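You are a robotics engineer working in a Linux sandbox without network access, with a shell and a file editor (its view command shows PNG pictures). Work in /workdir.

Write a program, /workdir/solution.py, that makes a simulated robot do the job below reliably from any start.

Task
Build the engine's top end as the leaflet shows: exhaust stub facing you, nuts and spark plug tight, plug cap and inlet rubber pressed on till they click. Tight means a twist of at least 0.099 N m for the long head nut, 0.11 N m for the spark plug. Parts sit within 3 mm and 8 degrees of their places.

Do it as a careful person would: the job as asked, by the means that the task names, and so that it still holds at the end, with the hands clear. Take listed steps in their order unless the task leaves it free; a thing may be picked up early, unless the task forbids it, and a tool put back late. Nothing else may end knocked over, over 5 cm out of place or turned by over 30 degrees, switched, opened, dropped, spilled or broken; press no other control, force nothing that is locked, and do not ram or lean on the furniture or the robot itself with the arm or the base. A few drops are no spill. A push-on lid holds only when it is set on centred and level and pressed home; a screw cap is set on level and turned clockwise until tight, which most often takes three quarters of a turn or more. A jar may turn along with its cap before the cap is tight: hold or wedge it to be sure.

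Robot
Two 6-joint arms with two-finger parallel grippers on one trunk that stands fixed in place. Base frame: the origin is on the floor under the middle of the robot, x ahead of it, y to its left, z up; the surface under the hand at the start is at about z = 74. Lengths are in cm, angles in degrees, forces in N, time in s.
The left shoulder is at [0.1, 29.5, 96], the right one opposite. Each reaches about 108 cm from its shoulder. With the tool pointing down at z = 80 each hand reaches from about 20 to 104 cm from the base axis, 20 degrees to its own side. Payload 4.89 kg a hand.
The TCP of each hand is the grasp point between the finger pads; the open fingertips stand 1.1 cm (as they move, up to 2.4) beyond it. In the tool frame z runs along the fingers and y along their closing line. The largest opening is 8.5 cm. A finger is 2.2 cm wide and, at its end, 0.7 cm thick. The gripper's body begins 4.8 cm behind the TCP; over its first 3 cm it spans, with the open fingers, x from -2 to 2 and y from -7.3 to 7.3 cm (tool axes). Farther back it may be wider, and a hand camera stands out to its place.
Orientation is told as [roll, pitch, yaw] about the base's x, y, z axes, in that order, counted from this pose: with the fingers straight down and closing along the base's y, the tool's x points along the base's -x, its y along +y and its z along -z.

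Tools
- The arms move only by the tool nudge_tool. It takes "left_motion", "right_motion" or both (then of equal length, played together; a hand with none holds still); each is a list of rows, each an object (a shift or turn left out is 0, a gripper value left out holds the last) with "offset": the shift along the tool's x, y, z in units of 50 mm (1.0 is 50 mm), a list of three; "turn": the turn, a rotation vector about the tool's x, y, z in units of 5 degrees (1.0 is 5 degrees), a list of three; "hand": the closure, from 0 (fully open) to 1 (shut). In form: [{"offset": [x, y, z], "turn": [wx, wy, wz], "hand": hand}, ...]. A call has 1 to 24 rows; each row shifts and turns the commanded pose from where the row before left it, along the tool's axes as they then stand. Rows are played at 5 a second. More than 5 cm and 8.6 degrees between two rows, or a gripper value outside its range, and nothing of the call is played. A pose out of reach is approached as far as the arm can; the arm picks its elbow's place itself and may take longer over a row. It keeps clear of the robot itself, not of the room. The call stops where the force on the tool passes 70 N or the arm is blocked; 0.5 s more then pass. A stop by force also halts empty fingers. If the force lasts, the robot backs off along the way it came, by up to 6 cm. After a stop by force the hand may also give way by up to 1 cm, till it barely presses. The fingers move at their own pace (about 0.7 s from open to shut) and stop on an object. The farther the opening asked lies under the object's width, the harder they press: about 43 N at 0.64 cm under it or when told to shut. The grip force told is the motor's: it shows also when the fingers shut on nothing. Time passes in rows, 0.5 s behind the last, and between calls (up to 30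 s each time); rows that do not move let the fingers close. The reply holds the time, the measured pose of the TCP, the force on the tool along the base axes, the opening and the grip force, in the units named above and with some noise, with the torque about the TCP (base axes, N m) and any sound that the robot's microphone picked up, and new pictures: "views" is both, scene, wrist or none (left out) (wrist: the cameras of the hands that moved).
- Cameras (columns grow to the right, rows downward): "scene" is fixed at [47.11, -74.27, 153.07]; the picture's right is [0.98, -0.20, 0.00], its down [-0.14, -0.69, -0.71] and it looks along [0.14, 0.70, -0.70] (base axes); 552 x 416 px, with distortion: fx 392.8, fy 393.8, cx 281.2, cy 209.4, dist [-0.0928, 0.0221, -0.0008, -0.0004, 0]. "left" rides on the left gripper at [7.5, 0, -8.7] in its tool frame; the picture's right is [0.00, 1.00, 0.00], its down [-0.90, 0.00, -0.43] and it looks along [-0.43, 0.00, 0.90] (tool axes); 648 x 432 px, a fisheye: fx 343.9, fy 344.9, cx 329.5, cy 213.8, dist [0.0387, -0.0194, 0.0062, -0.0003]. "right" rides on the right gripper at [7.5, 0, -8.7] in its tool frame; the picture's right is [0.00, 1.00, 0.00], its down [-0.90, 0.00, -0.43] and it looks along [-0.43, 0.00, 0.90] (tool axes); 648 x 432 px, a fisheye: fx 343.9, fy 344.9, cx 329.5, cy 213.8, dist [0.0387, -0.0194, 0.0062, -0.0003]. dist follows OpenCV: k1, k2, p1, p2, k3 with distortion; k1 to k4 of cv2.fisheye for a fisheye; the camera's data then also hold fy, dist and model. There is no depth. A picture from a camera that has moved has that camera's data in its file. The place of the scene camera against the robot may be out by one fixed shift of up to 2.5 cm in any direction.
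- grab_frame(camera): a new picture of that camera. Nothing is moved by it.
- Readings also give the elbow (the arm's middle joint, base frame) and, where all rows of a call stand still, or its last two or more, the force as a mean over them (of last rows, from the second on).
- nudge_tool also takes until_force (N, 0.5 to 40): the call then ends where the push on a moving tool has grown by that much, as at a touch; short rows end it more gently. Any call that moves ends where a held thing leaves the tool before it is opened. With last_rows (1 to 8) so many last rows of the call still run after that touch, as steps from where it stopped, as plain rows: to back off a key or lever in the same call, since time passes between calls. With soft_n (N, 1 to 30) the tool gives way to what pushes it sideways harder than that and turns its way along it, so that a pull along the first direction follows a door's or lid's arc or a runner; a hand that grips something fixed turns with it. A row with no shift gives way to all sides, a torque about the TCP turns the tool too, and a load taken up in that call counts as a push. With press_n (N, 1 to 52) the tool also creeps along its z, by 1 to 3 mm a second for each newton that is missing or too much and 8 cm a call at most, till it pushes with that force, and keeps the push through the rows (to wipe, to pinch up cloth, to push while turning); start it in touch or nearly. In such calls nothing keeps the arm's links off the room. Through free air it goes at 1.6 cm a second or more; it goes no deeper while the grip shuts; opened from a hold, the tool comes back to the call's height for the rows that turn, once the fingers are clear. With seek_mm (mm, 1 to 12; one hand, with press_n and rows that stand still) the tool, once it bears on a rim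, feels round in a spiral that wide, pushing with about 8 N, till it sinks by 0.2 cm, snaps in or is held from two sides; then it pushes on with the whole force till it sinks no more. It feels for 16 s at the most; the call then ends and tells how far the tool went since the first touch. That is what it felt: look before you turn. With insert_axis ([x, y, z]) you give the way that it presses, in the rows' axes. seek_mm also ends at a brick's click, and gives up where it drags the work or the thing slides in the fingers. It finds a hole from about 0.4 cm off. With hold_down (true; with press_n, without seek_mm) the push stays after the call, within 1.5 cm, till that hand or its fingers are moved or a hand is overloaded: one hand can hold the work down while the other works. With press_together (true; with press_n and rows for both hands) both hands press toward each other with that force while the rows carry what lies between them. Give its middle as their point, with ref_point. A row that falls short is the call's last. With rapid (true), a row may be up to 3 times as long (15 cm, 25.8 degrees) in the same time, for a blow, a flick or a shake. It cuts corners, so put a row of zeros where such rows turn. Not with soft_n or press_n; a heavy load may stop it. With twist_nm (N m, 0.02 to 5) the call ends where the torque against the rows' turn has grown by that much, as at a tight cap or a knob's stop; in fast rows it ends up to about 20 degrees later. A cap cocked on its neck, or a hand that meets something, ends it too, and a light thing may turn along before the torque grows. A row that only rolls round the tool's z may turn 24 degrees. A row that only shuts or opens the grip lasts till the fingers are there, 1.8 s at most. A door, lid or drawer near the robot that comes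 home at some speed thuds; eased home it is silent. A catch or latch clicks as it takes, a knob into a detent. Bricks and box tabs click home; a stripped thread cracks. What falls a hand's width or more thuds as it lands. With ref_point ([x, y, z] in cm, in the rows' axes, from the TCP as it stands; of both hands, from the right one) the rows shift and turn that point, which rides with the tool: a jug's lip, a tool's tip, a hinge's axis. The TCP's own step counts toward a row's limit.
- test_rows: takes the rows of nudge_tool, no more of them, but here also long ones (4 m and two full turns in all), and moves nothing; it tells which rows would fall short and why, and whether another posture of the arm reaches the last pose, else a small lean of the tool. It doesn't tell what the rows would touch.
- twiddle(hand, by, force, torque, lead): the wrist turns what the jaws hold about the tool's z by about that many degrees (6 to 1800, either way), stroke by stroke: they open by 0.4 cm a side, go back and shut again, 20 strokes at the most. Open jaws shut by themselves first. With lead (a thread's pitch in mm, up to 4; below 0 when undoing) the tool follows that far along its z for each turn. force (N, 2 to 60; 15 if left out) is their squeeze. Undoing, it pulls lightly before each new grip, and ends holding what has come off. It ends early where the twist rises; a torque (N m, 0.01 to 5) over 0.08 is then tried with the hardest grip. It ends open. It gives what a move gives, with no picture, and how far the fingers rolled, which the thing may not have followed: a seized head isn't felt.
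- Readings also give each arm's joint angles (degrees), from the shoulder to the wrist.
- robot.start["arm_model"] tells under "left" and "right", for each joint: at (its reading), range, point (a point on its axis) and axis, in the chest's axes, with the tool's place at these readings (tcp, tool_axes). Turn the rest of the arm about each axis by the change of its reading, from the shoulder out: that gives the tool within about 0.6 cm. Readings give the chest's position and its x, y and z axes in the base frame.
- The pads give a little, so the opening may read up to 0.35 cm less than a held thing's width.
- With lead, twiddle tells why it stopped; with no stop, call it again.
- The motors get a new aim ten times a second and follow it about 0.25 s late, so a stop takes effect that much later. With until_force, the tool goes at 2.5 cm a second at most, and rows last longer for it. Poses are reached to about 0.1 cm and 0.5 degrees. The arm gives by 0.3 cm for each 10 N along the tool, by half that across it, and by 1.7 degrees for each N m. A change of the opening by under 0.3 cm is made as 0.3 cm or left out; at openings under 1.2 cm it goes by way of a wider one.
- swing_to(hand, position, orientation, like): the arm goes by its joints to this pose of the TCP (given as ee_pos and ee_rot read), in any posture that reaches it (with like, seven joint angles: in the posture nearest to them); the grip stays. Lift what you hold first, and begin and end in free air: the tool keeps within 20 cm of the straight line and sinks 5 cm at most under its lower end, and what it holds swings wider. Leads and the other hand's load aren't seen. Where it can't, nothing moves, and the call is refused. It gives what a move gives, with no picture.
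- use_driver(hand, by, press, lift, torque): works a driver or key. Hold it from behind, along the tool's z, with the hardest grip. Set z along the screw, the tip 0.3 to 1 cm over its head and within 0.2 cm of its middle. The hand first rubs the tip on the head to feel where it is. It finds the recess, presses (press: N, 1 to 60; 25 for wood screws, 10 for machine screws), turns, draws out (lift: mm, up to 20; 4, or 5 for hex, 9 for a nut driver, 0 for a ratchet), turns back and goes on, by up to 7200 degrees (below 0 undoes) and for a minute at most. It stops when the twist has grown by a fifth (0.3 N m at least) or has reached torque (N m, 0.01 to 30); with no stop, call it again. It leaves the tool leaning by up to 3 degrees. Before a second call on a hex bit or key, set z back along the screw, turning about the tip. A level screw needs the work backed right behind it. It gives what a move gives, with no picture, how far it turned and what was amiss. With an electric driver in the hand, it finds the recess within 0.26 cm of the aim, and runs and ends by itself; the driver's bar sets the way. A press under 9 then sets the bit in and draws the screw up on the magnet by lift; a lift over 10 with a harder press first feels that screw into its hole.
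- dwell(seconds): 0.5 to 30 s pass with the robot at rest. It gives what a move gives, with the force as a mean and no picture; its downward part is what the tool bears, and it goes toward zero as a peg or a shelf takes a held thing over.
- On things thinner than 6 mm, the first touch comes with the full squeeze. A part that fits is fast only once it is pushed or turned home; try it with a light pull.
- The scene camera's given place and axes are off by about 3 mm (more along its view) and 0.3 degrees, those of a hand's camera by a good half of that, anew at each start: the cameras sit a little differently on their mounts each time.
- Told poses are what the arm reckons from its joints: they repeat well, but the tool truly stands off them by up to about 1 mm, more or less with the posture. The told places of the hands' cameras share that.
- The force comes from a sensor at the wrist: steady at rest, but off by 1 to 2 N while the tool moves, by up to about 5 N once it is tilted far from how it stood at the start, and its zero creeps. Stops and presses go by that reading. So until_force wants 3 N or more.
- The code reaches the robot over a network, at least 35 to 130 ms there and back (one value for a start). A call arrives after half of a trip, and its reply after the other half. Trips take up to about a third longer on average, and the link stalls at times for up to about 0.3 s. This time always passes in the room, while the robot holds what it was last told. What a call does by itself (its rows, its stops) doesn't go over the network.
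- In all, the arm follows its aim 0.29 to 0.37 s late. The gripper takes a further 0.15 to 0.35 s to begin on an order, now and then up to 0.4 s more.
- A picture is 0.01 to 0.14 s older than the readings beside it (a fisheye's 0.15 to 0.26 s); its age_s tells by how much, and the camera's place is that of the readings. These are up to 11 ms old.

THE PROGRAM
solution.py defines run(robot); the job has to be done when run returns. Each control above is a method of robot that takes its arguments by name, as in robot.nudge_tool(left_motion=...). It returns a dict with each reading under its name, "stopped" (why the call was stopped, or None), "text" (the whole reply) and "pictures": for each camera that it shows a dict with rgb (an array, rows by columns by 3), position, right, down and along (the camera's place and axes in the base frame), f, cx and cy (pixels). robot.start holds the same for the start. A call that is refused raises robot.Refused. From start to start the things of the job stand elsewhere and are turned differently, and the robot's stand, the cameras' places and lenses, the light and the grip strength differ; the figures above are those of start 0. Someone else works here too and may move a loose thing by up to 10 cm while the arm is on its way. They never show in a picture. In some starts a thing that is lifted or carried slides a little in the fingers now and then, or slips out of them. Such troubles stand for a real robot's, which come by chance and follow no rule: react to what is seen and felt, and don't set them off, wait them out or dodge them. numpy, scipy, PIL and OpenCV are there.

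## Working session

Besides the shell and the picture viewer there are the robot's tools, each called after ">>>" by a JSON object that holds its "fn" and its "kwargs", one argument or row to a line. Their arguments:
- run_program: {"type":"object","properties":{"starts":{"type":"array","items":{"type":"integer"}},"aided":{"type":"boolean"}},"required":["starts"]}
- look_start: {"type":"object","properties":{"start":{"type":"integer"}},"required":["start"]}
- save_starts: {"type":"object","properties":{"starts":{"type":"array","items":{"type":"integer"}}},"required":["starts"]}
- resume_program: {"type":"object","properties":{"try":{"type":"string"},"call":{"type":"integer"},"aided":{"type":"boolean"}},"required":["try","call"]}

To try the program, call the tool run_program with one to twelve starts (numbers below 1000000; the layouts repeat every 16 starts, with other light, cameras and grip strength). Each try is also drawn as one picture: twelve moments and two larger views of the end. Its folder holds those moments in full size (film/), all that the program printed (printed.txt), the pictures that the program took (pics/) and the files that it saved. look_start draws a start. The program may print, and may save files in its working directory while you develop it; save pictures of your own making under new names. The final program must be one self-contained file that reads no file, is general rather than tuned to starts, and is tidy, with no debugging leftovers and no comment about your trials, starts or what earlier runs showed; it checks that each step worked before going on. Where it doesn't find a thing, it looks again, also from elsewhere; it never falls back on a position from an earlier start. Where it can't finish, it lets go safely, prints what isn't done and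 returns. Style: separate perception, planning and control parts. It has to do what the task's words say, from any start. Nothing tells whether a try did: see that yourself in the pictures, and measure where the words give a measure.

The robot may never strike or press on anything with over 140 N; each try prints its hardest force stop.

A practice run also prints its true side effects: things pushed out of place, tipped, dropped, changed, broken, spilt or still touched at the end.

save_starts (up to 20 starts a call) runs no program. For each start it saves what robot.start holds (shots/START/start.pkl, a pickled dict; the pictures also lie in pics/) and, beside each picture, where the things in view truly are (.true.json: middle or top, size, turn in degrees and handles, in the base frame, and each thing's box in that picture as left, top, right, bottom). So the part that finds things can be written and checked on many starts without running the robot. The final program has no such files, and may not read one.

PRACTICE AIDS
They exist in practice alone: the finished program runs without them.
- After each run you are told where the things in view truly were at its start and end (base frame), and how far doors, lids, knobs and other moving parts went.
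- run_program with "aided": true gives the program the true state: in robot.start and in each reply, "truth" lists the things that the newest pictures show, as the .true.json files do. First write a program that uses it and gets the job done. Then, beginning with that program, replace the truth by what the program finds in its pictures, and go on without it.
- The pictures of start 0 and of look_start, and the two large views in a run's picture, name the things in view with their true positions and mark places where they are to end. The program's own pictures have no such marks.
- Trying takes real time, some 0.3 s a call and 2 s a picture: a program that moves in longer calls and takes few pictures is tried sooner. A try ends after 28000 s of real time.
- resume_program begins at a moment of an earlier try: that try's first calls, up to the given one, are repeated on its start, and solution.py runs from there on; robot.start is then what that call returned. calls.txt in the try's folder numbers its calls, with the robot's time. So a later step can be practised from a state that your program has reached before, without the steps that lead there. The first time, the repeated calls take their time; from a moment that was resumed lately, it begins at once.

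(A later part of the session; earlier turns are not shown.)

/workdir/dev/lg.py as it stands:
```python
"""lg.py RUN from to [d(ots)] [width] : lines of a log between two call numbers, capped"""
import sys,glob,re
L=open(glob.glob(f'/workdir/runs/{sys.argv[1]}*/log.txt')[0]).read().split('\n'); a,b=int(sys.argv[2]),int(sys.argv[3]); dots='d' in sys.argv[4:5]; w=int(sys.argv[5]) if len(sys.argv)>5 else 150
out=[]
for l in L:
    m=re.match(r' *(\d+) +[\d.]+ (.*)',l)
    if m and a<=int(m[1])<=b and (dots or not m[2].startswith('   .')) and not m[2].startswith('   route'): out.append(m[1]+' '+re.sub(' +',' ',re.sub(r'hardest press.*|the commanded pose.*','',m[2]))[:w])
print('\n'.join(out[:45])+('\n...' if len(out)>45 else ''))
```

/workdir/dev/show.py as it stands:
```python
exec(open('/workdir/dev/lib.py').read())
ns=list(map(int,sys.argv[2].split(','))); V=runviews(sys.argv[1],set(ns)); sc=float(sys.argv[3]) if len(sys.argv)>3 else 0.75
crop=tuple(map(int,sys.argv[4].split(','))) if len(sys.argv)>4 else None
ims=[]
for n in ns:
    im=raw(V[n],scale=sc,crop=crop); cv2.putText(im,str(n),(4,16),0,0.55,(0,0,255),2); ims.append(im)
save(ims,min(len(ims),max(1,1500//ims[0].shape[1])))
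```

>>> {"fn": "run_program", "kwargs": {
  "starts": [103,106,107,110,111,109,108,97,98,101,105,96],
  "aided": true
}}

```text
start 103: the program ran to its end; ended at 2012 s after 949 calls; force stops 0; side effects: none; picture: runs/039_start103/film.png
truly, at the start (base frame, cm): green base gasket middle [81.1, 21.1, 75.8], turned -94.0 degrees; copper head gasket middle [82.0, 35.1, 75.8], turned -94.0 degrees; cylinder barrel middle [61.7, 24.8, 77.4], turned 132.0 degrees; cylinder head middle [62.9, 41.8, 75.3], turned 44.0 degrees; dowel sleeve middle [68.5, -6.2, 75.6], turned -10.0 degrees; dowel sleeve middle [57.5, -2.9, 74.8], turned 60.0 degrees; head washer middle [72.2, -27.2, 75.8], turned -81.0 degrees; head washer middle [73.0, -32.7, 75.8], turned -81.0 degrees; head washer middle [73.9, -38.1, 75.8], turned -81.0 degrees; head washer middle [74.7, -43.5, 75.8], turned -81.0 degrees; long head nut middle [62.0, -28.4, 75.5], turned -138.0 degrees; long head nut middle [86.2, -6.0, 74.6], turned 120.0 degrees; long head nut middle [72.1, -24.0, 75.5], turned 111.0 degrees; long head nut middle [63.1, -7.7, 74.6], turned 161.0 degrees; spark plug middle [71.7, -19.0, 75.0], turned 138.0 degrees; red plug cap middle [78.9, -20.1, 75.0], turned 138.0 degrees
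truly, at the end (base frame, cm): green base gasket middle [74.5, 2.9, 87.9], turned -89.0 degrees; cylinder barrel middle [73.2, 3.0, 91.4], turned -90.0 degrees; cylinder head middle [74.5, 3.0, 96.3], turned 90.0 degrees; head washer middle [71.6, 5.9, 96.3], turned -94.0 degrees; head washer middle [77.4, 5.8, 96.3], turned -88.0 degrees; head washer middle [71.6, 0.0, 96.3], turned -89.0 degrees; long head nut middle [77.4, 5.9, 97.8], turned -106.0 degrees; long head nut middle [71.6, 0.1, 97.8], turned -109.0 degrees; long head nut middle [71.6, 5.9, 97.8], turned -88.0 degrees; long head nut middle [77.4, 0.1, 97.8], turned 90.0 degrees; spark plug middle [74.5, 3.0, 99.3], turned -126.0 degrees; red plug cap middle [74.5, 3.0, 101.4], turned -151.0 degrees; inlet rubber middle [74.5, -6.8, 87.5], turned -72.0 degrees
Trying again: the left arm did not get through (stopped in row 17 (left hand): the held thing left the tool; the commanded pose is now the measured one).
The top end is built.
calls 949 views 111 real 2659 cpu 230

start 106: the program ran to its end; ended at 1926 s after 929 calls; force stops 1, the hardest at 70 N; side effects: none; picture: runs/039_start106/film.png
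truly, at the start (base frame, cm): green base gasket middle [86.2, 23.7, 75.8], turned -82.0 degrees; copper head gasket middle [84.1, 37.5, 75.8], turned -82.0 degrees; cylinder barrel middle [56.1, 13.4, 77.4], turned 160.0 degrees; cylinder head middle [64.9, 32.6, 75.3], turned -123.0 degrees; dowel sleeve middle [72.9, 16.0, 74.8], turned -84.0 degrees; dowel sleeve middle [63.0, -2.8, 74.8], turned 145.0 degrees; head washer middle [66.0, -22.0, 75.8], turned -90.0 degrees; head washer middle [66.0, -27.5, 75.8], turned -90.0 degrees; head washer middle [66.0, -33.0, 75.8], turned -90.0 degrees; head washer middle [66.0, -38.5, 75.8], turned -90.0 degrees; long head nut middle [87.4, -44.6, 74.6], turned 112.0 degrees; long head nut middle [85.2, -9.1, 74.6], turned 85.0 degrees; long head nut middle [60.6, -14.9, 74.6], turned -13.0 degrees; long head nut middle [64.9, -12.3, 74.6], turned 96.0 degrees; spark plug middle [76.6, -25.4, 75.9], turned -164.0 degrees; red plug cap middle [69.9, -47.2, 75.0], turned 145.0 degrees
truly, at the end (base frame, cm): green base gasket middle [74.6, 2.9, 87.9], turned -90.0 degrees; cylinder barrel middle [73.3, 2.9, 91.4], turned -90.0 degrees; cylinder head middle [74.5, 3.0, 96.3], turned -91.0 degrees; head washer middle [71.6, 5.9, 96.3], turned -93.0 degrees; head washer middle [77.4, 5.9, 96.3], turned -92.0 degrees; head washer middle [71.6, 0.1, 96.3], turned -90.0 degrees; long head nut middle [77.4, 0.1, 97.8], turned -95.0 degrees; long head nut middle [71.6, 0.1, 97.8], turned -110.0 degrees; long head nut middle [77.4, 5.9, 97.8], turned -105.0 degrees; long head nut middle [71.6, 5.9, 97.8], turned -92.0 degrees; spark plug middle [74.5, 3.0, 99.3], turned -101.0 degrees; red plug cap middle [74.5, 3.0,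 101.4], turned 149.0 degrees; inlet rubber middle [74.5, -6.8, 87.5], turned -86.0 degrees
The top end is built.
calls 929 views 104 real 2507 cpu 205

start 107: the program ran to its end; ended at 2166 s after 996 calls; force stops 0; side effects: none; picture: runs/039_start107/film.png
truly, at the start (base frame, cm): green base gasket middle [79.5, 22.7, 75.8], turned -87.0 degrees; copper head gasket middle [78.9, 36.7, 75.8], turned -87.0 degrees; cylinder barrel middle [60.5, 18.2, 77.4], turned 112.0 degrees; cylinder head middle [64.4, 35.4, 75.3], turned -100.0 degrees; dowel sleeve middle [84.7, -37.7, 74.8], turned 10.0 degrees; head washer middle [63.4, -21.6, 75.8], turned -92.0 degrees; head washer middle [63.2, -27.1, 75.8], turned -92.0 degrees; head washer middle [63.0, -32.6, 75.8], turned -92.0 degrees; head washer middle [62.8, -38.1, 75.8], turned -92.0 degrees; long head nut middle [82.2, -3.5, 74.6], turned -6.0 degrees; long head nut middle [90.0, -23.4, 74.6], turned -44.0 degrees; long head nut middle [83.5, -20.2, 74.6], turned -14.0 degrees; long head nut middle [67.0, -6.4, 74.6], turned 163.0 degrees; spark plug middle [88.1, 5.9, 75.0], turned 161.0 degrees; red plug cap middle [88.6, -13.9, 75.0], turned 122.0 degrees; inlet rubber middle [60.8, -50.1, 75.5], turned -54.0 degrees
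truly, at the end (base frame, cm): green base gasket middle [74.5, 2.9, 87.9], turned -90.0 degrees; cylinder barrel middle [73.3, 3.0, 91.4], turned -89.0 degrees; cylinder head middle [74.5, 3.0, 96.3], turned -90.0 degrees; head washer middle [71.6, 5.9, 96.3], turned -92.0 degrees; head washer middle [77.4, 0.1, 96.3], turned -92.0 degrees; head washer middle [71.6, 0.1, 96.3], turned -92.0 degrees; head washer middle [77.4, 5.9, 96.3], turned 88.0 degrees; long head nut middle [71.6, 0.1, 97.8], turned 141.0 degrees; long head nut middle [77.4, 5.9, 97.8], turned -104.0 degrees; long head nut middle [77.4, 0.1, 97.8], turned 148.0 degrees; long head nut middle [71.6, 5.9, 97.8], turned -34.0 degrees; spark plug middle [74.5, 3.0, 99.3], turned 66.0 degrees; red plug cap middle [74.5, 3.0, 101.4], turned -106.0 degrees; inlet rubber middle [74.5, -6.8, 87.5], turned -7.0 degrees
Trying again: the fingers missed the dowel.
The top end is built.
calls 996 views 117 real 2921 cpu 246

start 110: the program ran to its end; ended at 2514 s after 1121 calls; force stops 0; side effects: none; picture: runs/039_start110/film.png
truly, at the start (base frame, cm): green base gasket middle [72.9, 11.4, 75.8], turned -95.0 degrees; copper head gasket middle [74.1, 25.3, 75.8], turned -95.0 degrees; cylinder barrel middle [46.8, -2.9, 77.4], turned -128.0 degrees; cylinder head middle [48.4, 26.0, 75.3], turned 37.0 degrees; dowel sleeve middle [56.8, 2.2, 74.8], turned -152.0 degrees; dowel sleeve middle [52.7, -16.4, 74.8], turned -54.0 degrees; head washer middle [54.6, -34.6, 75.8], turned -95.0 degrees; head washer middle [54.1, -40.1, 75.8], turned -95.0 degrees; head washer middle [53.6, -45.6, 75.8], turned -95.0 degrees; head washer middle [53.1, -51.1, 75.8], turned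 -95.0 degrees; long head nut middle [63.8, -23.1, 74.6], turned -104.0 degrees; long head nut middle [74.8, -16.9, 74.6], turned -108.0 degrees; long head nut middle [75.4, -5.7, 74.6], turned -31.0 degrees; long head nut middle [44.4, -18.5, 74.6], turned -52.0 degrees; spark plug middle [41.7, -33.8, 75.0], turned -63.0 degrees; red plug cap middle [45.1, -44.0, 75.9], turned -148.0 degrees
truly, at the end (base frame, cm): green base gasket middle [64.6, -7.0, 87.9], turned -91.0 degrees; cylinder barrel middle [63.2, -7.0, 91.4], turned -90.0 degrees; cylinder head middle [64.5, -7.0, 96.3], turned -90.0 degrees; head washer middle [67.4, -10.0, 96.3], turned -93.0 degrees; head washer middle [61.6, -10.0, 96.3], turned -91.0 degrees; head washer middle [67.4, -4.1, 96.3], turned 90.0 degrees; head washer middle [61.6, -4.2, 96.3], turned 90.0 degrees; long head nut middle [67.4, -9.9, 97.8], turned 26.0 degrees; long head nut middle [67.4, -4.1, 97.8], turned -104.0 degrees; long head nut middle [61.6, -4.1, 97.8], turned -90.0 degrees; long head nut middle [61.6, -9.9, 97.8], turned 170.0 degrees; spark plug middle [64.5, -7.0, 99.3], turned -97.0 degrees; red plug cap middle [64.5, -7.0, 101.4], turned -94.0 degrees; inlet rubber middle [64.5, -16.8, 87.5], turned 163.0 degrees; engine parts board middle [57.8, -43.5, 75.2], turned -95.0 degrees
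Trying again: the right arm did not get through (stopped in row 13 (right hand): the held thing left the tool; the commanded pose is now the measured one).
Trying again: the fingers missed the green gasket.
Trying again: the fingers missed the copper gasket.
Trying again: the fingers missed the copper gasket.
Trying again: the left arm did not get through (stopped in row 20 (left hand): the held thing left the tool; the commanded pose is now the measured one).
Trying again: the head nut slipped out.
Trying again: the head nut has turned in the fingers.
Trying again: the right arm did not get through (stopped in row 19 (right hand): the held thing left the tool; the commanded pose is now the measured one).
The top end is built.
calls 1121 views 156 real 3179 cpu 379

start 111: the program ran to its end; ended at 1998 s after 958 calls; force stops 1, the hardest at 70 N; side effects: none; picture: runs/039_start111/film.png
truly, at the start (base frame, cm): green base gasket middle [83.0, 22.5, 75.8], turned -90.0 degrees; copper head gasket middle [83.0, 36.5, 75.8], turned -90.0 degrees; cylinder barrel middle [64.2, 22.9, 77.4], turned 90.0 degrees; cylinder head middle [62.3, 38.2, 75.3], turned 75.0 degrees; dowel sleeve middle [59.2, 10.2, 74.8], turned -26.0 degrees; dowel sleeve middle [85.1, -37.6, 75.7], turned 74.0 degrees; head washer middle [69.2, -23.0, 75.8], turned -90.0 degrees; head washer middle [69.3, -28.5, 75.8], turned -90.0 degrees; head washer middle [69.3, -34.0, 75.8], turned -90.0 degrees; head washer middle [69.4, -39.5, 75.8], turned -90.0 degrees; long head nut middle [74.0, -41.6, 75.5], turned 19.0 degrees; long head nut middle [59.6, -3.3, 74.6], turned 143.0 degrees; long head nut middle [53.6, -25.0, 74.6], turned 118.0 degrees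; long head nut middle [86.0, -13.1, 74.6], turned 179.0 degrees; spark plug middle [88.2, 4.2, 75.0], turned -150.0 degrees; red plug cap middle [87.1, -27.9, 75.9], turned 74.0 degrees
truly, at the end (base frame, cm): green base gasket middle [74.4, 3.0, 87.9], turned -90.0 degrees; cylinder barrel middle [73.3, 3.0, 91.4], turned -90.0 degrees; cylinder head middle [74.5, 3.0, 96.3], turned 91.0 degrees; head washer middle [77.4, 0.1, 96.3], turned -91.0 degrees; head washer middle [77.5, 5.9, 96.3], turned 90.0 degrees; head washer middle [71.6, 0.1, 96.3], turned -91.0 degrees; head washer middle [71.6, 5.9, 96.3], turned -90.0 degrees; long head nut middle [77.4, 0.1, 97.8], turned -92.0 degrees; long head nut middle [71.6, 5.9, 97.8], turned -97.0 degrees; long head nut middle [71.6, 0.1, 97.8], turned 75.0 degrees; long head nut middle [77.4, 5.9, 97.8], turned -100.0 degrees; spark plug middle [74.5, 3.0, 99.3], turned 113.0 degrees; red plug cap middle [74.5, 3.0, 101.4], turned -101.0 degrees; inlet rubber middle [74.5, -6.8, 87.5], turned -151.0 degrees
Trying again: the fingers missed the inlet rubber.
Trying again: the fingers missed the inlet rubber.
The top end is built.
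calls 958 views 112 real 2670 cpu 231

start 109: the program ran to its end; ended at 2973 s after 1693 calls; force stops 0; side effects: none; picture: runs/039_start109/film.png
truly, at the start (base frame, cm): green base gasket middle [94.9, 20.2, 75.8], turned -68.0 degrees; copper head gasket middle [89.8, 33.2, 75.8], turned -68.0 degrees; cylinder barrel middle [68.8, 11.2, 77.4], turned 84.0 degrees; cylinder head middle [72.1, 30.3, 75.3], turned 112.0 degrees; dowel sleeve middle [64.6, -42.0, 75.7], turned -167.0 degrees; dowel sleeve middle [81.7, -15.1, 74.8], turned 34.0 degrees; head washer middle [74.9, -29.6, 75.8], turned -92.0 degrees; head washer middle [74.7, -35.1, 75.8], turned -92.0 degrees; head washer middle [74.5, -40.6, 75.8], turned -92.0 degrees; long head nut middle [74.0, -5.3, 74.6], turned 22.0 degrees; long head nut middle [94.8, -7.6, 74.6], turned -126.0 degrees; long head nut middle [78.3, -44.6, 75.5], turned -89.0 degrees; long head nut middle [90.3, -34.9, 75.5], turned -42.0 degrees; spark plug middle [84.8, -34.3, 75.9], turned -2.0 degrees; red plug cap middle [75.6, -14.7, 75.0], turned 136.0 degrees; inlet rubber middle [102.6, -37.9, 75.5], turned 90.0 degrees
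truly, at the end (base frame, cm): green base gasket middle [84.5, 3.0, 87.9], turned 0.0 degrees; cylinder barrel middle [83.3, 3.0, 91.4], turned -91.0 degrees; cylinder head middle [84.4, 3.0, 96.3], turned -90.0 degrees; head washer middle [81.6, 5.9, 96.3], turned 88.0 degrees; head washer middle [81.6, 0.1, 96.3], turned -91.0 degrees; head washer middle [87.4, 5.9, 96.3], turned -91.0 degrees; head washer middle [87.4, 0.0, 96.3], turned -91.0 degrees; long head nut middle [87.4, 5.9, 97.8], turned -101.0 degrees; long head nut middle [81.6, 5.9, 97.8], turned -88.0 degrees; long head nut middle [87.4, 0.1, 97.8], turned -94.0 degrees; long head nut middle [81.6, 0.1, 97.8], turned -99.0 degrees; spark plug middle [84.4, 3.0, 99.3], turned -97.0 degrees; red plug cap middle [84.4, 3.0, 101.4], turned -70.0 degrees; inlet rubber middle [84.5, -6.8, 87.5], turned 155.0 degrees
Trying again: the left arm did not get through (stopped in row 8 (left hand): the held thing left the tool; the commanded pose is now the measured one).
Trying again: the left arm did not get through (stopped in row 7 (left hand): the held thing left the tool; the commanded pose is now the measured one).
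Trying again: the plug cap is not where it seemed to be.
The top end is built.
calls 1693 views 136 real 3982 cpu 218

start 108: the program ran to its end; ended at 1875 s after 887 calls; force stops 0; side effects: none; picture: runs/039_start108/film.png
truly, at the start (base frame, cm): green base gasket middle [85.8, 21.6, 75.8], turned -85.0 degrees; copper head gasket middle [84.7, 35.5, 75.8], turned -85.0 degrees; cylinder barrel middle [58.2, 3.5, 77.4], turned -97.0 degrees; cylinder head middle [66.9, 21.5, 75.3], turned 45.0 degrees; dowel sleeve middle [66.7, -32.3, 75.7], turned -155.0 degrees; dowel sleeve middle [88.2, -28.0, 74.8], turned 137.0 degrees; head washer middle [68.4, -16.8, 75.8], turned -108.0 degrees; head washer middle [66.7, -22.0, 75.8], turned -108.0 degrees; head washer middle [65.0, -27.2, 75.8], turned -108.0 degrees; head washer middle [63.3, -32.5, 75.8], turned -108.0 degrees; long head nut middle [60.5, -6.1, 74.6], turned 160.0 degrees; long head nut middle [72.0, -44.3, 74.6], turned 159.0 degrees; long head nut middle [72.7, -22.3, 75.5], turned 73.0 degrees; long head nut middle [76.7, -29.1, 75.5], turned 112.0 degrees; spark plug middle [88.8, -1.5, 75.0], turned -107.0 degrees; red plug cap middle [85.3, -30.6, 75.0], turned 53.0 degrees
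truly, at the end (base frame, cm): green base gasket middle [74.5, 3.0, 87.9], turned -90.0 degrees; cylinder barrel middle [73.2, 2.9, 91.4], turned -89.0 degrees; cylinder head middle [74.5, 3.0, 96.3], turned -90.0 degrees; head washer middle [77.4, 5.9, 96.3], turned 96.0 degrees; head washer middle [71.6, 0.1, 96.3], turned -92.0 degrees; head washer middle [77.4, 0.1, 96.3], turned 87.0 degrees; head washer middle [71.6, 5.9, 96.3], turned -92.0 degrees; long head nut middle [71.6, 5.9, 97.8], turned -92.0 degrees; long head nut middle [77.4, 0.1, 97.8], turned -94.0 degrees; long head nut middle [71.6, 0.1, 97.8], turned -101.0 degrees; long head nut middle [77.4, 5.9, 97.8], turned -104.0 degrees; spark plug middle [74.5, 3.0, 99.3], turned -67.0 degrees; red plug cap middle [74.5, 3.0, 101.4], turned -90.0 degrees; inlet rubber middle [74.5, -6.8, 87.5], turned -59.0 degrees
The top end is built.
calls 887 views 102 real 2499 cpu 209

start 97: the program ran to its end; ended at 2444 s after 1118 calls; force stops 1, the hardest at 70 N; side effects: none; picture: runs/039_start97/film.png
truly, at the start (base frame, cm): green base gasket middle [87.1, 20.5, 75.8], turned -94.0 degrees; copper head gasket middle [88.1, 34.4, 75.8], turned -94.0 degrees; cylinder barrel middle [65.3, 16.6, 77.4], turned -162.0 degrees; cylinder head middle [67.7, 37.0, 75.3], turned 176.0 degrees; dowel sleeve middle [68.7, -24.7, 75.7], turned 47.0 degrees; dowel sleeve middle [63.1, -6.2, 74.8], turned -151.0 degrees; head washer middle [71.5, -21.0, 75.8], turned -90.0 degrees; head washer middle [71.6, -26.5, 75.8], turned -90.0 degrees; head washer middle [71.6, -32.0, 75.8], turned -90.0 degrees; head washer middle [71.6, -37.5, 75.8], turned -90.0 degrees; long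 head nut middle [62.9, -47.8, 74.6], turned -65.0 degrees; long head nut middle [80.8, -17.7, 75.5], turned 91.0 degrees; long head nut middle [85.3, -44.4, 74.6], turned -93.0 degrees; spark plug middle [56.3, -17.3, 75.0], turned 105.0 degrees; red plug cap middle [83.3, -16.0, 75.6], turned 147.0 degrees; inlet rubber middle [59.6, -35.9, 76.0], turned -156.0 degrees
truly, at the end (base frame, cm): green base gasket middle [79.5, 3.0, 87.9], turned -89.0 degrees; cylinder barrel middle [78.2, 2.9, 91.4], turned -89.0 degrees; cylinder head middle [79.4, 2.9, 96.3], turned 90.0 degrees; head washer middle [76.6, 0.0, 96.3], turned -90.0 degrees; head washer middle [76.6, 5.8, 96.3], turned -91.0 degrees; head washer middle [82.4, 5.9, 96.3], turned -90.0 degrees; long head nut middle [76.6, 0.1, 97.8], turned 75.0 degrees; long head nut middle [82.4, 0.1, 97.8], turned -98.0 degrees; long head nut middle [82.4, 5.9, 97.8], turned -108.0 degrees; long head nut middle [76.6, 5.9, 97.8], turned -94.0 degrees; spark plug middle [79.4, 2.9, 99.3], turned -159.0 degrees; red plug cap middle [79.4, 2.9, 101.4], turned -24.0 degrees; inlet rubber middle [79.5, -6.8, 87.5], turned -99.0 degrees
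Trying again: the barrel does not go on.
Trying again: the fingers met something on their way down.
Trying again: the fingers met something on their way down.
Trying again: the fingers met something on their way down.
The top end is built.
calls 1118 views 127 real 3243 cpu 289

start 98: the program ran to its end; ended at 1992 s after 973 calls; force stops 0; side effects: none; picture: runs/039_start98/film.png
truly, at the start (base frame, cm): green base gasket middle [83.8, 23.7, 75.8], turned -97.0 degrees; copper head gasket middle [85.5, 37.6, 75.8], turned -97.0 degrees; cylinder barrel middle [63.2, 18.1, 77.4], turned -108.0 degrees; cylinder head middle [64.9, 33.3, 75.3], turned -42.0 degrees; dowel sleeve middle [67.1, -6.7, 74.6], turned 90.0 degrees; dowel sleeve middle [88.8, -39.4, 75.7], turned -174.0 degrees; head washer middle [74.8, -25.4, 75.8], turned -109.0 degrees; head washer middle [73.0, -30.6, 75.8], turned -109.0 degrees; head washer middle [71.2, -35.8, 75.8], turned -109.0 degrees; head washer middle [69.4, -41.0, 75.8], turned -109.0 degrees; long head nut middle [54.1, -1.4, 74.6], turned -12.0 degrees; long head nut middle [87.3, -26.9, 75.5], turned -117.0 degrees; long head nut middle [64.8, -42.0, 75.5], turned 37.0 degrees; long head nut middle [57.4, -7.0, 74.6], turned 123.0 degrees; spark plug middle [85.6, 9.1, 75.0], turned 31.0 degrees; red plug cap middle [69.8, -47.0, 75.0], turned -100.0 degrees
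truly, at the end (base frame, cm): green base gasket middle [74.5, 3.0, 87.9], turned -90.0 degrees; cylinder barrel middle [73.3, 3.0, 91.4], turned -90.0 degrees; cylinder head middle [74.5, 3.0, 96.3], turned -91.0 degrees; head washer middle [71.5, 5.9, 96.3], turned -94.0 degrees; head washer middle [77.4, 5.8, 96.3], turned 88.0 degrees; head washer middle [71.6, 0.1, 96.3], turned -91.0 degrees; long head nut middle [71.6, 0.1, 97.8], turned 75.0 degrees; long head nut middle [71.6, 5.9, 97.8], turned -92.0 degrees; long head nut middle [77.4, 5.9, 97.8], turned -105.0 degrees; long head nut middle [77.4, 0.1, 97.8], turned 85.0 degrees; spark plug middle [74.5, 3.0, 99.3], turned 96.0 degrees; red plug cap middle [74.5, 3.0, 101.4], turned -112.0 degrees; inlet rubber middle [74.5, -6.8, 87.5], turned -83.0 degrees
Trying again: the dowel has moved.
The top end is built.
calls 973 views 111 real 2690 cpu 204

start 101: the program ran to its end; ended at 2316 s after 1117 calls; force stops 0; side effects: none; picture: runs/039_start101/film.png
truly, at the start (base frame, cm): green base gasket middle [90.6, 22.8, 75.8], turned -88.0 degrees; copper head gasket middle [90.0, 36.8, 75.8], turned -88.0 degrees; cylinder barrel middle [70.2, 22.2, 77.4], turned -164.0 degrees; cylinder head middle [71.3, 39.0, 75.3], turned -116.0 degrees; dowel sleeve middle [66.4, 0.7, 74.8], turned 141.0 degrees; dowel sleeve middle [62.7, -29.2, 74.8], turned -41.0 degrees; head washer middle [76.0, -22.0, 75.8], turned -90.0 degrees; head washer middle [76.0, -27.5, 75.8], turned -90.0 degrees; head washer middle [76.0, -33.0, 75.8], turned -90.0 degrees; head washer middle [76.0, -38.5, 75.8], turned -90.0 degrees; long head nut middle [78.5, -2.0, 75.4], turned -178.0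 degrees; long head nut middle [71.5, -34.3, 75.5], turned 79.0 degrees; long head nut middle [73.0, -4.0, 74.6], turned 120.0 degrees; long head nut middle [95.6, -18.7, 74.6], turned 21.0 degrees; spark plug middle [89.2, -38.0, 75.9], turned -150.0 degrees; red plug cap middle [65.1, -13.9, 75.0], turned -49.0 degrees
truly, at the end (base frame, cm): 
The top end is built.
calls 1117 views 110 real 3020 cpu 180

start 105: the program ran to its end; ended at 2085 s after 971 calls; force stops 0; side effects: none; picture: runs/039_start105/film.png
truly, at the start (base frame, cm): green base gasket middle [80.6, 22.2, 75.8], turned -105.0 degrees; copper head gasket middle [84.1, 35.8, 75.8], turned -105.0 degrees; cylinder barrel middle [63.8, 19.7, 77.4], turned 69.0 degrees; cylinder head middle [59.3, -1.1, 75.3], turned -166.0 degrees; dowel sleeve middle [98.3, -36.6, 74.8], turned -133.0 degrees; dowel sleeve middle [51.3, -10.5, 74.8], turned -119.0 degrees; head washer middle [66.0, -22.0, 75.8], turned -90.0 degrees; head washer middle [66.0, -27.5, 75.8], turned -90.0 degrees; head washer middle [66.0, -33.0, 75.8], turned -90.0 degrees; head washer middle [66.0, -38.5, 75.8], turned -90.0 degrees; long head nut middle [55.7, -11.1, 74.6], turned 172.0 degrees; long head nut middle [69.2, -10.5, 75.4], turned -136.0 degrees; long head nut middle [54.0, -19.3, 74.6], turned 155.0 degrees; long head nut middle [92.9, -39.9, 74.6], turned -101.0 degrees; spark plug middle [82.9, -7.5, 75.0], turned 109.0 degrees; red plug cap middle [75.8, -19.8, 75.9], turned -180.0 degrees
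truly, at the end (base frame, cm): green base gasket middle [74.5, 3.0, 87.9], turned -180.0 degrees; cylinder barrel middle [74.5, 1.7, 91.4], turned 0.0 degrees; cylinder head middle [74.5, 2.9, 96.3], turned -90.0 degrees; head washer middle [71.6, 5.8, 96.3], turned -90.0 degrees; head washer middle [71.6, 0.1, 96.3], turned -91.0 degrees; head washer middle [77.4, 5.8, 96.3], turned -91.0 degrees; long head nut middle [71.6, 0.1, 97.8], turned 102.0 degrees; long head nut middle [77.4, 0.1, 97.8], turned 107.0 degrees; long head nut middle [77.4, 5.9, 97.8], turned -20.0 degrees; long head nut middle [71.6, 5.9, 97.8], turned -72.0 degrees; spark plug middle [74.5, 2.9, 99.4], turned -66.0 degrees; red plug cap middle [74.5, 2.9, 101.4], turned -67.0 degrees; inlet rubber middle [74.5, -6.8, 87.5], turned 36.0 degrees
Trying again: the left arm did not get through (stopped in row 10 (left hand): the held thing left the tool; the commanded pose is now the measured one).
The top end is built.
calls 971 views 118 real 2773 cpu 235

start 96: the program ran to its end; ended at 1929 s after 925 calls; force stops 0; side effects: none; picture: runs/039_start96/film.png
truly, at the start (base frame, cm): green base gasket middle [76.5, 23.3, 75.8], turned -76.0 degrees; copper head gasket middle [73.1, 36.9, 75.8], turned -76.0 degrees; cylinder barrel middle [54.4, 16.9, 77.4], turned -113.0 degrees; cylinder head middle [55.7, 35.2, 75.3], turned 46.0 degrees; dowel sleeve middle [78.3, -27.1, 75.7], turned 19.0 degrees; dowel sleeve middle [45.9, -21.7, 74.8], turned 155.0 degrees; head washer middle [67.4, -27.7, 75.8], turned -82.0 degrees; head washer middle [68.2, -33.2, 75.8], turned -82.0 degrees; head washer middle [69.0, -38.6, 75.8], turned -82.0 degrees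; head washer middle [69.8, -44.1, 75.8], turned -82.0 degrees; long head nut middle [50.8, -21.2, 74.6], turned 38.0 degrees; long head nut middle [78.8, -5.7, 74.6], turned -177.0 degrees; long head nut middle [56.9, -8.5, 74.6], turned 151.0 degrees; long head nut middle [83.3, -4.0, 74.6], turned 151.0 degrees; spark plug middle [60.9, 2.5, 75.0], turned 165.0 degrees; red plug cap middle [59.4, -40.5, 75.9], turned -47.0 degrees
truly, at the end (base frame, cm): green base gasket middle [69.6, 3.0, 87.9], turned -90.0 degrees; copper head gasket middle [69.5, 2.9, 94.9], turned -90.0 degrees; cylinder barrel middle [68.2, 3.0, 91.4], turned -90.0 degrees; cylinder head middle [69.4, 3.0, 96.3], turned 90.0 degrees; head washer middle [66.6, 5.9, 96.3], turned -89.0 degrees; head washer middle [72.4, 0.1, 96.3], turned 85.0 degrees; head washer middle [72.4, 5.9, 96.3], turned 88.0 degrees; head washer middle [66.5, 0.1, 96.3], turned 87.0 degrees; long head nut middle [72.4, 5.9, 97.8], turned -102.0 degrees; long head nut middle [66.6, 0.1, 97.8], turned -80.0 degrees; long head nut middle [66.6, 5.9, 97.8], turned -104.0 degrees; long head nut middle [72.4, 0.1, 97.8], turned -95.0 degrees; spark plug middle [69.4, 3.0, 99.3], turned 180.0 degrees; red plug cap middle [69.4, 3.0, 101.4], turned -102.0 degrees; inlet rubber middle [69.5, -6.8, 87.5], turned -88.0 degrees
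The top end is built.
calls 925 views 107 real 2626 cpu 238
```

```bash
cd /workdir && grep -n "SETBACK\|====" runs/039_start105/log.txt | cut -c1-130 | sed -n 1,12p; grep -n "detect barrel" runs/039_start105/log.txt | cut -c1-200; tail -12 runs/039_start101/log.txt | cut -c1-170; ls runs/039_start101/film
```

```text
24:  31   49.2 ==== inlet rubber (0.0, -9.82)
45:  60  136.9 ==== dowel (-2.9, 2.9)
80: 114  253.0 ==== dowel (2.9, -2.9)
115: 167  368.6 ==== green gasket (0.0, 0.0)
135: 200  428.4 ==== barrel (0.0, 0.0)
159: 235  505.2 ==== copper gasket (0.0, 0.0)
172: 254  538.7 SETBACK the left arm did not get through (stopped in row 10 (left hand): the held thing left the tool; the command
202: 304  629.7 ==== head (0.0, 0.0)
222: 334  685.8 ==== washer (-2.9, 2.9)
241: 360  741.0 ==== washer (2.9, -2.9)
260: 386  791.9 ==== washer (2.9, 2.9)
279: 413  845.7 ==== washer (-2.9, -2.9)
14:  31   49.2 detect barrel v[9, 10]: [62.56 20.08 77.39] c0.56 s0.88 z1.00; [58.17 -0.4  77.39] c0.24 s0.22 z1.00
139: 207  444.1 detect barrel v[33, 34]: [62.6  20.13 77.4 ] c0.57 s0.93 z1.00
1102 2279.5 lowered [ 0.02 -0.01 25.16]
1103 2281.8    . l 8 {'press_n': 8} [ 82.72   2.56 102.54] w 2.04 g 40.1 F [-0.2  3.6  7.5] Tz -0.36 
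1104 2284.2    . l 8 {'press_n': 15} [ 82.71   2.54 102.52] w 2.04 g 40.0 F [-1.   5.  15.6] Tz -0.38 
1105 2286.2    . l 2  [ 82.71   2.54 102.45] w 2.92 g 0.0 F [-0.5  3.6  0.5] Tz -0.41 
1106 2288.1 -- press_on_top
1107 2294.1    . l 24  [ 88.01   1.63 112.87] w 0.0 g 28.7 F [-0.4  1.1  0.1] Tz -0.06 
1110 2298.0 engine v110 d[ 0.02 -0.01] at [84.43  2.98]
1112 2301.9    . l 7 {'until_force': 5} [ 84.58   2.98 107.8 ] w 0.0 g 28.5 F [-0.3 -0.1  0.7] Tz 0.01 
1113 2304.5    . l 15 {'until_force': 4} [ 84.52   2.95 106.46] w 0.0 g 29.7 F [-0.2  0.2  2. ] Tz -0.01 stopped in row 10 (left hand): TOUCH
1114 2306.8    . l 8 {'press_n': 15} [ 84.53   2.96 106.43] w 0.0 g 29.5 F [-0.8  1.  15. ] Tz -0.01 
1115 2309.2    . l 8 {'press_n': 30} [ 84.5    3.01 106.34] w 0.0 g 29.6 F [-1.1  1.6 30.1] Tz -0.01 heard: snap
1116 2310.7 done press_on_top None
00_0s.png
01_85s.png
02_146s.png
03_210s.png
04_338s.png
05_520s.png
06_808s.png
07_1053s.png
08_1300s.png
09_1523s.png
10_1888s.png
11_2316s.png
```

View /workdir/runs/039_start101/film.png

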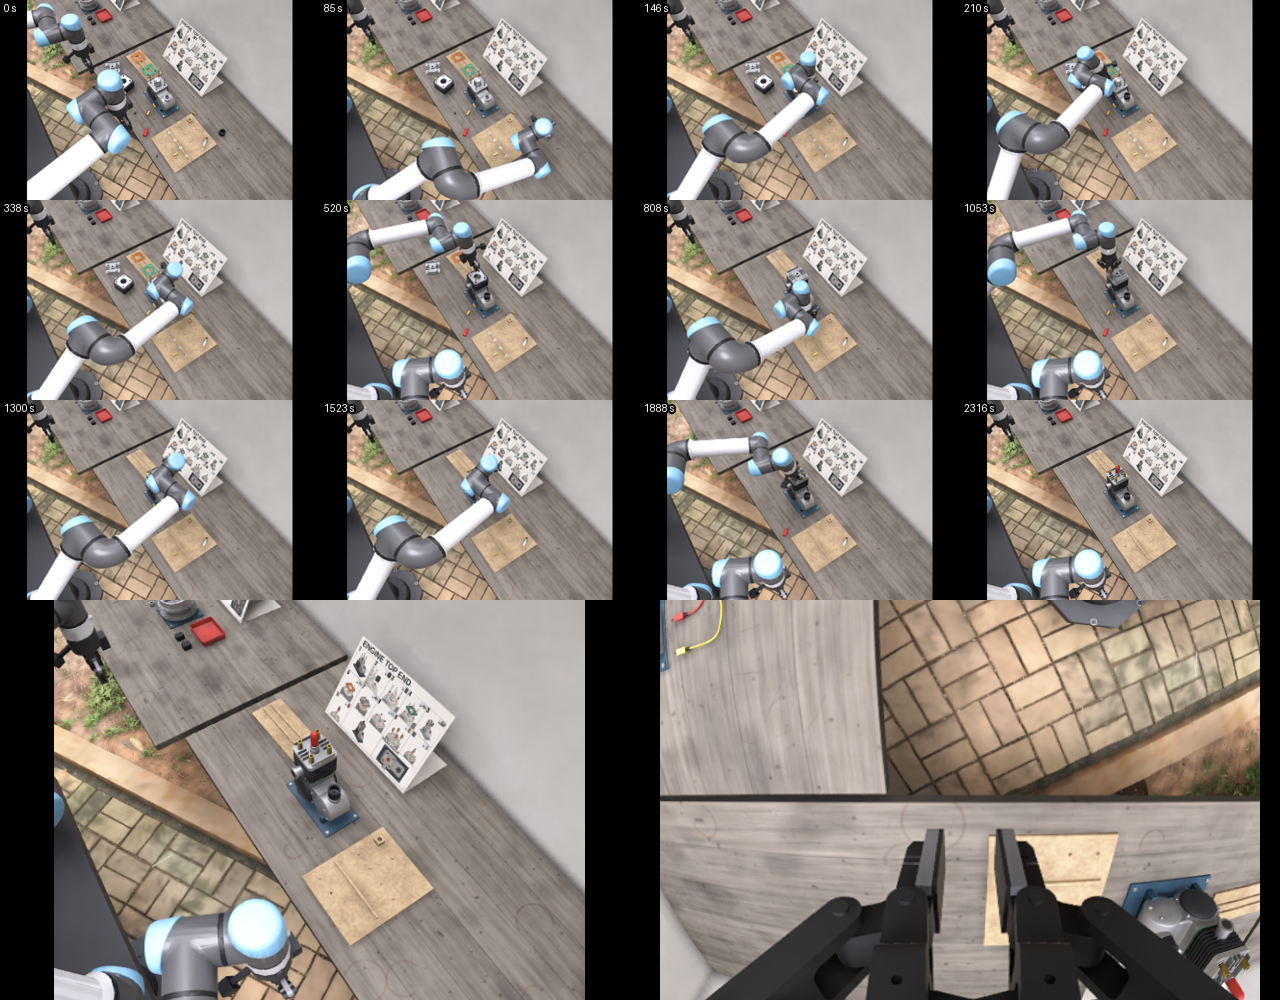

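```bash
cd /workdir && python3 dev/lg.py 039_start105 200 236 d 170; python3 dev/show.py 039_start105 33,34,35,36,37,38 0.7; grep -n "def barrel_shape" -A22 src/b_shapes.py; grep -n "^SQUARE\|SQUARE.*=\|FACING" src/b_shapes.py | head -5
```

```text
200 ==== barrel (0.0, 0.0)
200 plan left cost 0.08 lean 0 open 4.2 direct True
202  . l 2 [69.31 16.94 90.33] w 8.51 g 0.1 F [-0.7 -0.3 0.1] Tz -0.11 
205  . l 13 [69.68 24.88 89.6 ] w 8.51 g 0.1 F [ 1.9 -0.1 0.3] Tz -0.14 
207 detect barrel v[33, 34]: [62.6 20.13 77.4 ] c0.57 s0.93 z1.00
207 plan left cost 0.09 lean 0 open 4.2 direct True
207 -- pick [62.6 20.13 77.4 ] z1.00
208  . l 17 [59.4 21.35 87.44] w 4.16 g 0.0 F [-0.1 -0.6 -0.2] Tz -0.01 
210 again v35 s0.84/0.93 d[-0.02 -0.01 -0. ]
214  . l 7 {'until_force': 5} [59.41 21.36 81.66] w 4.16 g 0.0 F [-0.5 -0.7 1. ] Tz -0.02 
215  . l 2 [59.38 21.36 81.65] w 2.75 g 41.3 F [-2.3 0.4 2.9] Tz 0.06 
219 held v36 s0.60 n364 d[0.01 0.01 0.01] a0.3
223 held v37 s0.66 n368 d[-0.09 0.01 0.84] a0.4
223 engine v37 d[0. 0.] at [74.5 2.93]
226 held v38 s0.67 n368 d[-0.01 0.01 0. ] a0.1
226 engine v38 d[-0.03 -0.03] at [74.49 2.92]
228 aimed lean 1 err [-0.07 -0.04 -0.01]
229  . l 8 {'until_force': 4} [ 74.41 6.34 105.32] w 2.75 g 41.0 F [-0.9 -0.9 -6. ] Tz 0.0 
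230  . l 23 {'until_force': 6} [74.42 6.33 97.47] w 2.75 g 40.7 F [ 0.3 0.6 -6.7] Tz -0.01 stopped in row 22 (left hand): TOUCH
231  . l 3 {'until_force': 6} [74.42 6.36 97.3 ] w 2.75 g 40.9 F [ 0.4 -0.3 -5.5] Tz -0.01 stopped in row 3 (left hand): TOUCH
232  . l 3 {'until_force': 6} [74.41 6.37 97.28] w 2.75 g 40.7 F [ 0.3 -0.8 -4.9] Tz 0.01 stopped in row 3 (left hand): TOUCH
233  . l 4 {'press_n': 8, 'seek_mm': 3} [74.43 6.4 96.22] w 2.75 g 40.9 F [ 0.1 -1. -4.9] Tz 0.02 the left tool went since the first touch: [0.03, 0.04, -1.04] | stopped in r
233 lowered [-0.05 -0.11 13.82]
234  . l 2 [74.43 6.4 96.25] w 4.05 g 0.1 F [-0.2 -1.1 -0.4] Tz -0.02 
235 ==== copper gasket (0.0, 0.0)
235 plan left cost 1.05 lean 0 open 3.3 direct True
236  . l 19 [84.71 31.94 90.29] w 8.51 g 0.1 F [-1.2 -1.2 -0.2] Tz -0.08 
115:def barrel_shape():
116-    stub = shift(z=2.7) @ turn(Y, -90)
117-    return Shape([Prism(rounded_square(8.05, 1.05), 6.65, 6.8, tone=1, edges='t'), Mark(circle(2.0), 6.8),
118-                  Prism(rounded_square(9.6, 1.27), 0.2, 6.65, edges='t'),
119-                  Prism(circle(1.65), 6.7, 7.3, place=stub), Prism(circle(1.35), 4.8, 6.7, place=stub, edges='s')]
120-                 + [Mark(circle(0.58, *stud), 6.8) for stud in STUDS])
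121-
122-
123-def head_shape():
124-    pieces = [Prism(rounded_square(9.6, 1.2), 0, 1.2), Prism(circle(1.4), 1.2, 2.56, edges='ts'), Mark(circle(0.71), 2.56)]
125-    pieces += [Mark(circle(0.44, *stud), 1.2) for stud in STUDS]
126-    for s in (-1, 1):
127-        fins = [rectangle(-3.67, 3.67, s * 4.5 - 0.12, s * 4.5 + 0.12)]
128-        fins += [rectangle(*sorted((s * 2.0, s * 4.68)), y - 0.12, y + 0.12) for y in (-1.2, 0, 1.2)]
129-        pieces += [Prism(fin, 1.2, 2.54, edges='ts') for fin in fins]
130-    return Shape(pieces)
131-
132-
133-def tube_shape(outline, bore, height, tone, squash=(1, 1)):
134-    inner = circle(bore) * squash
135-    return Shape([Prism(outline * squash, 0, height, tone=tone), Mark(inner, height, 0), Mark(inner, 0, 0, facing=-1)], 0.1)
136-
137-
233:ROUND, SQUARE, OBLONG, HALF_TURN, FACING = range(1), range(0, 90, 6), range(0, 180, 15), range(0, 180, 4), range(-20, 21, 4)
234:ENGINE = Kind('crankcase', engine_shape(), blue, PLATE, PLATE_TOP, FACING)
235:LEAFLET = Kind('leaflet', leaflet_shape(), bright, rectangle(0, 2, -21.2, 21.2), 0.3, FACING)
```

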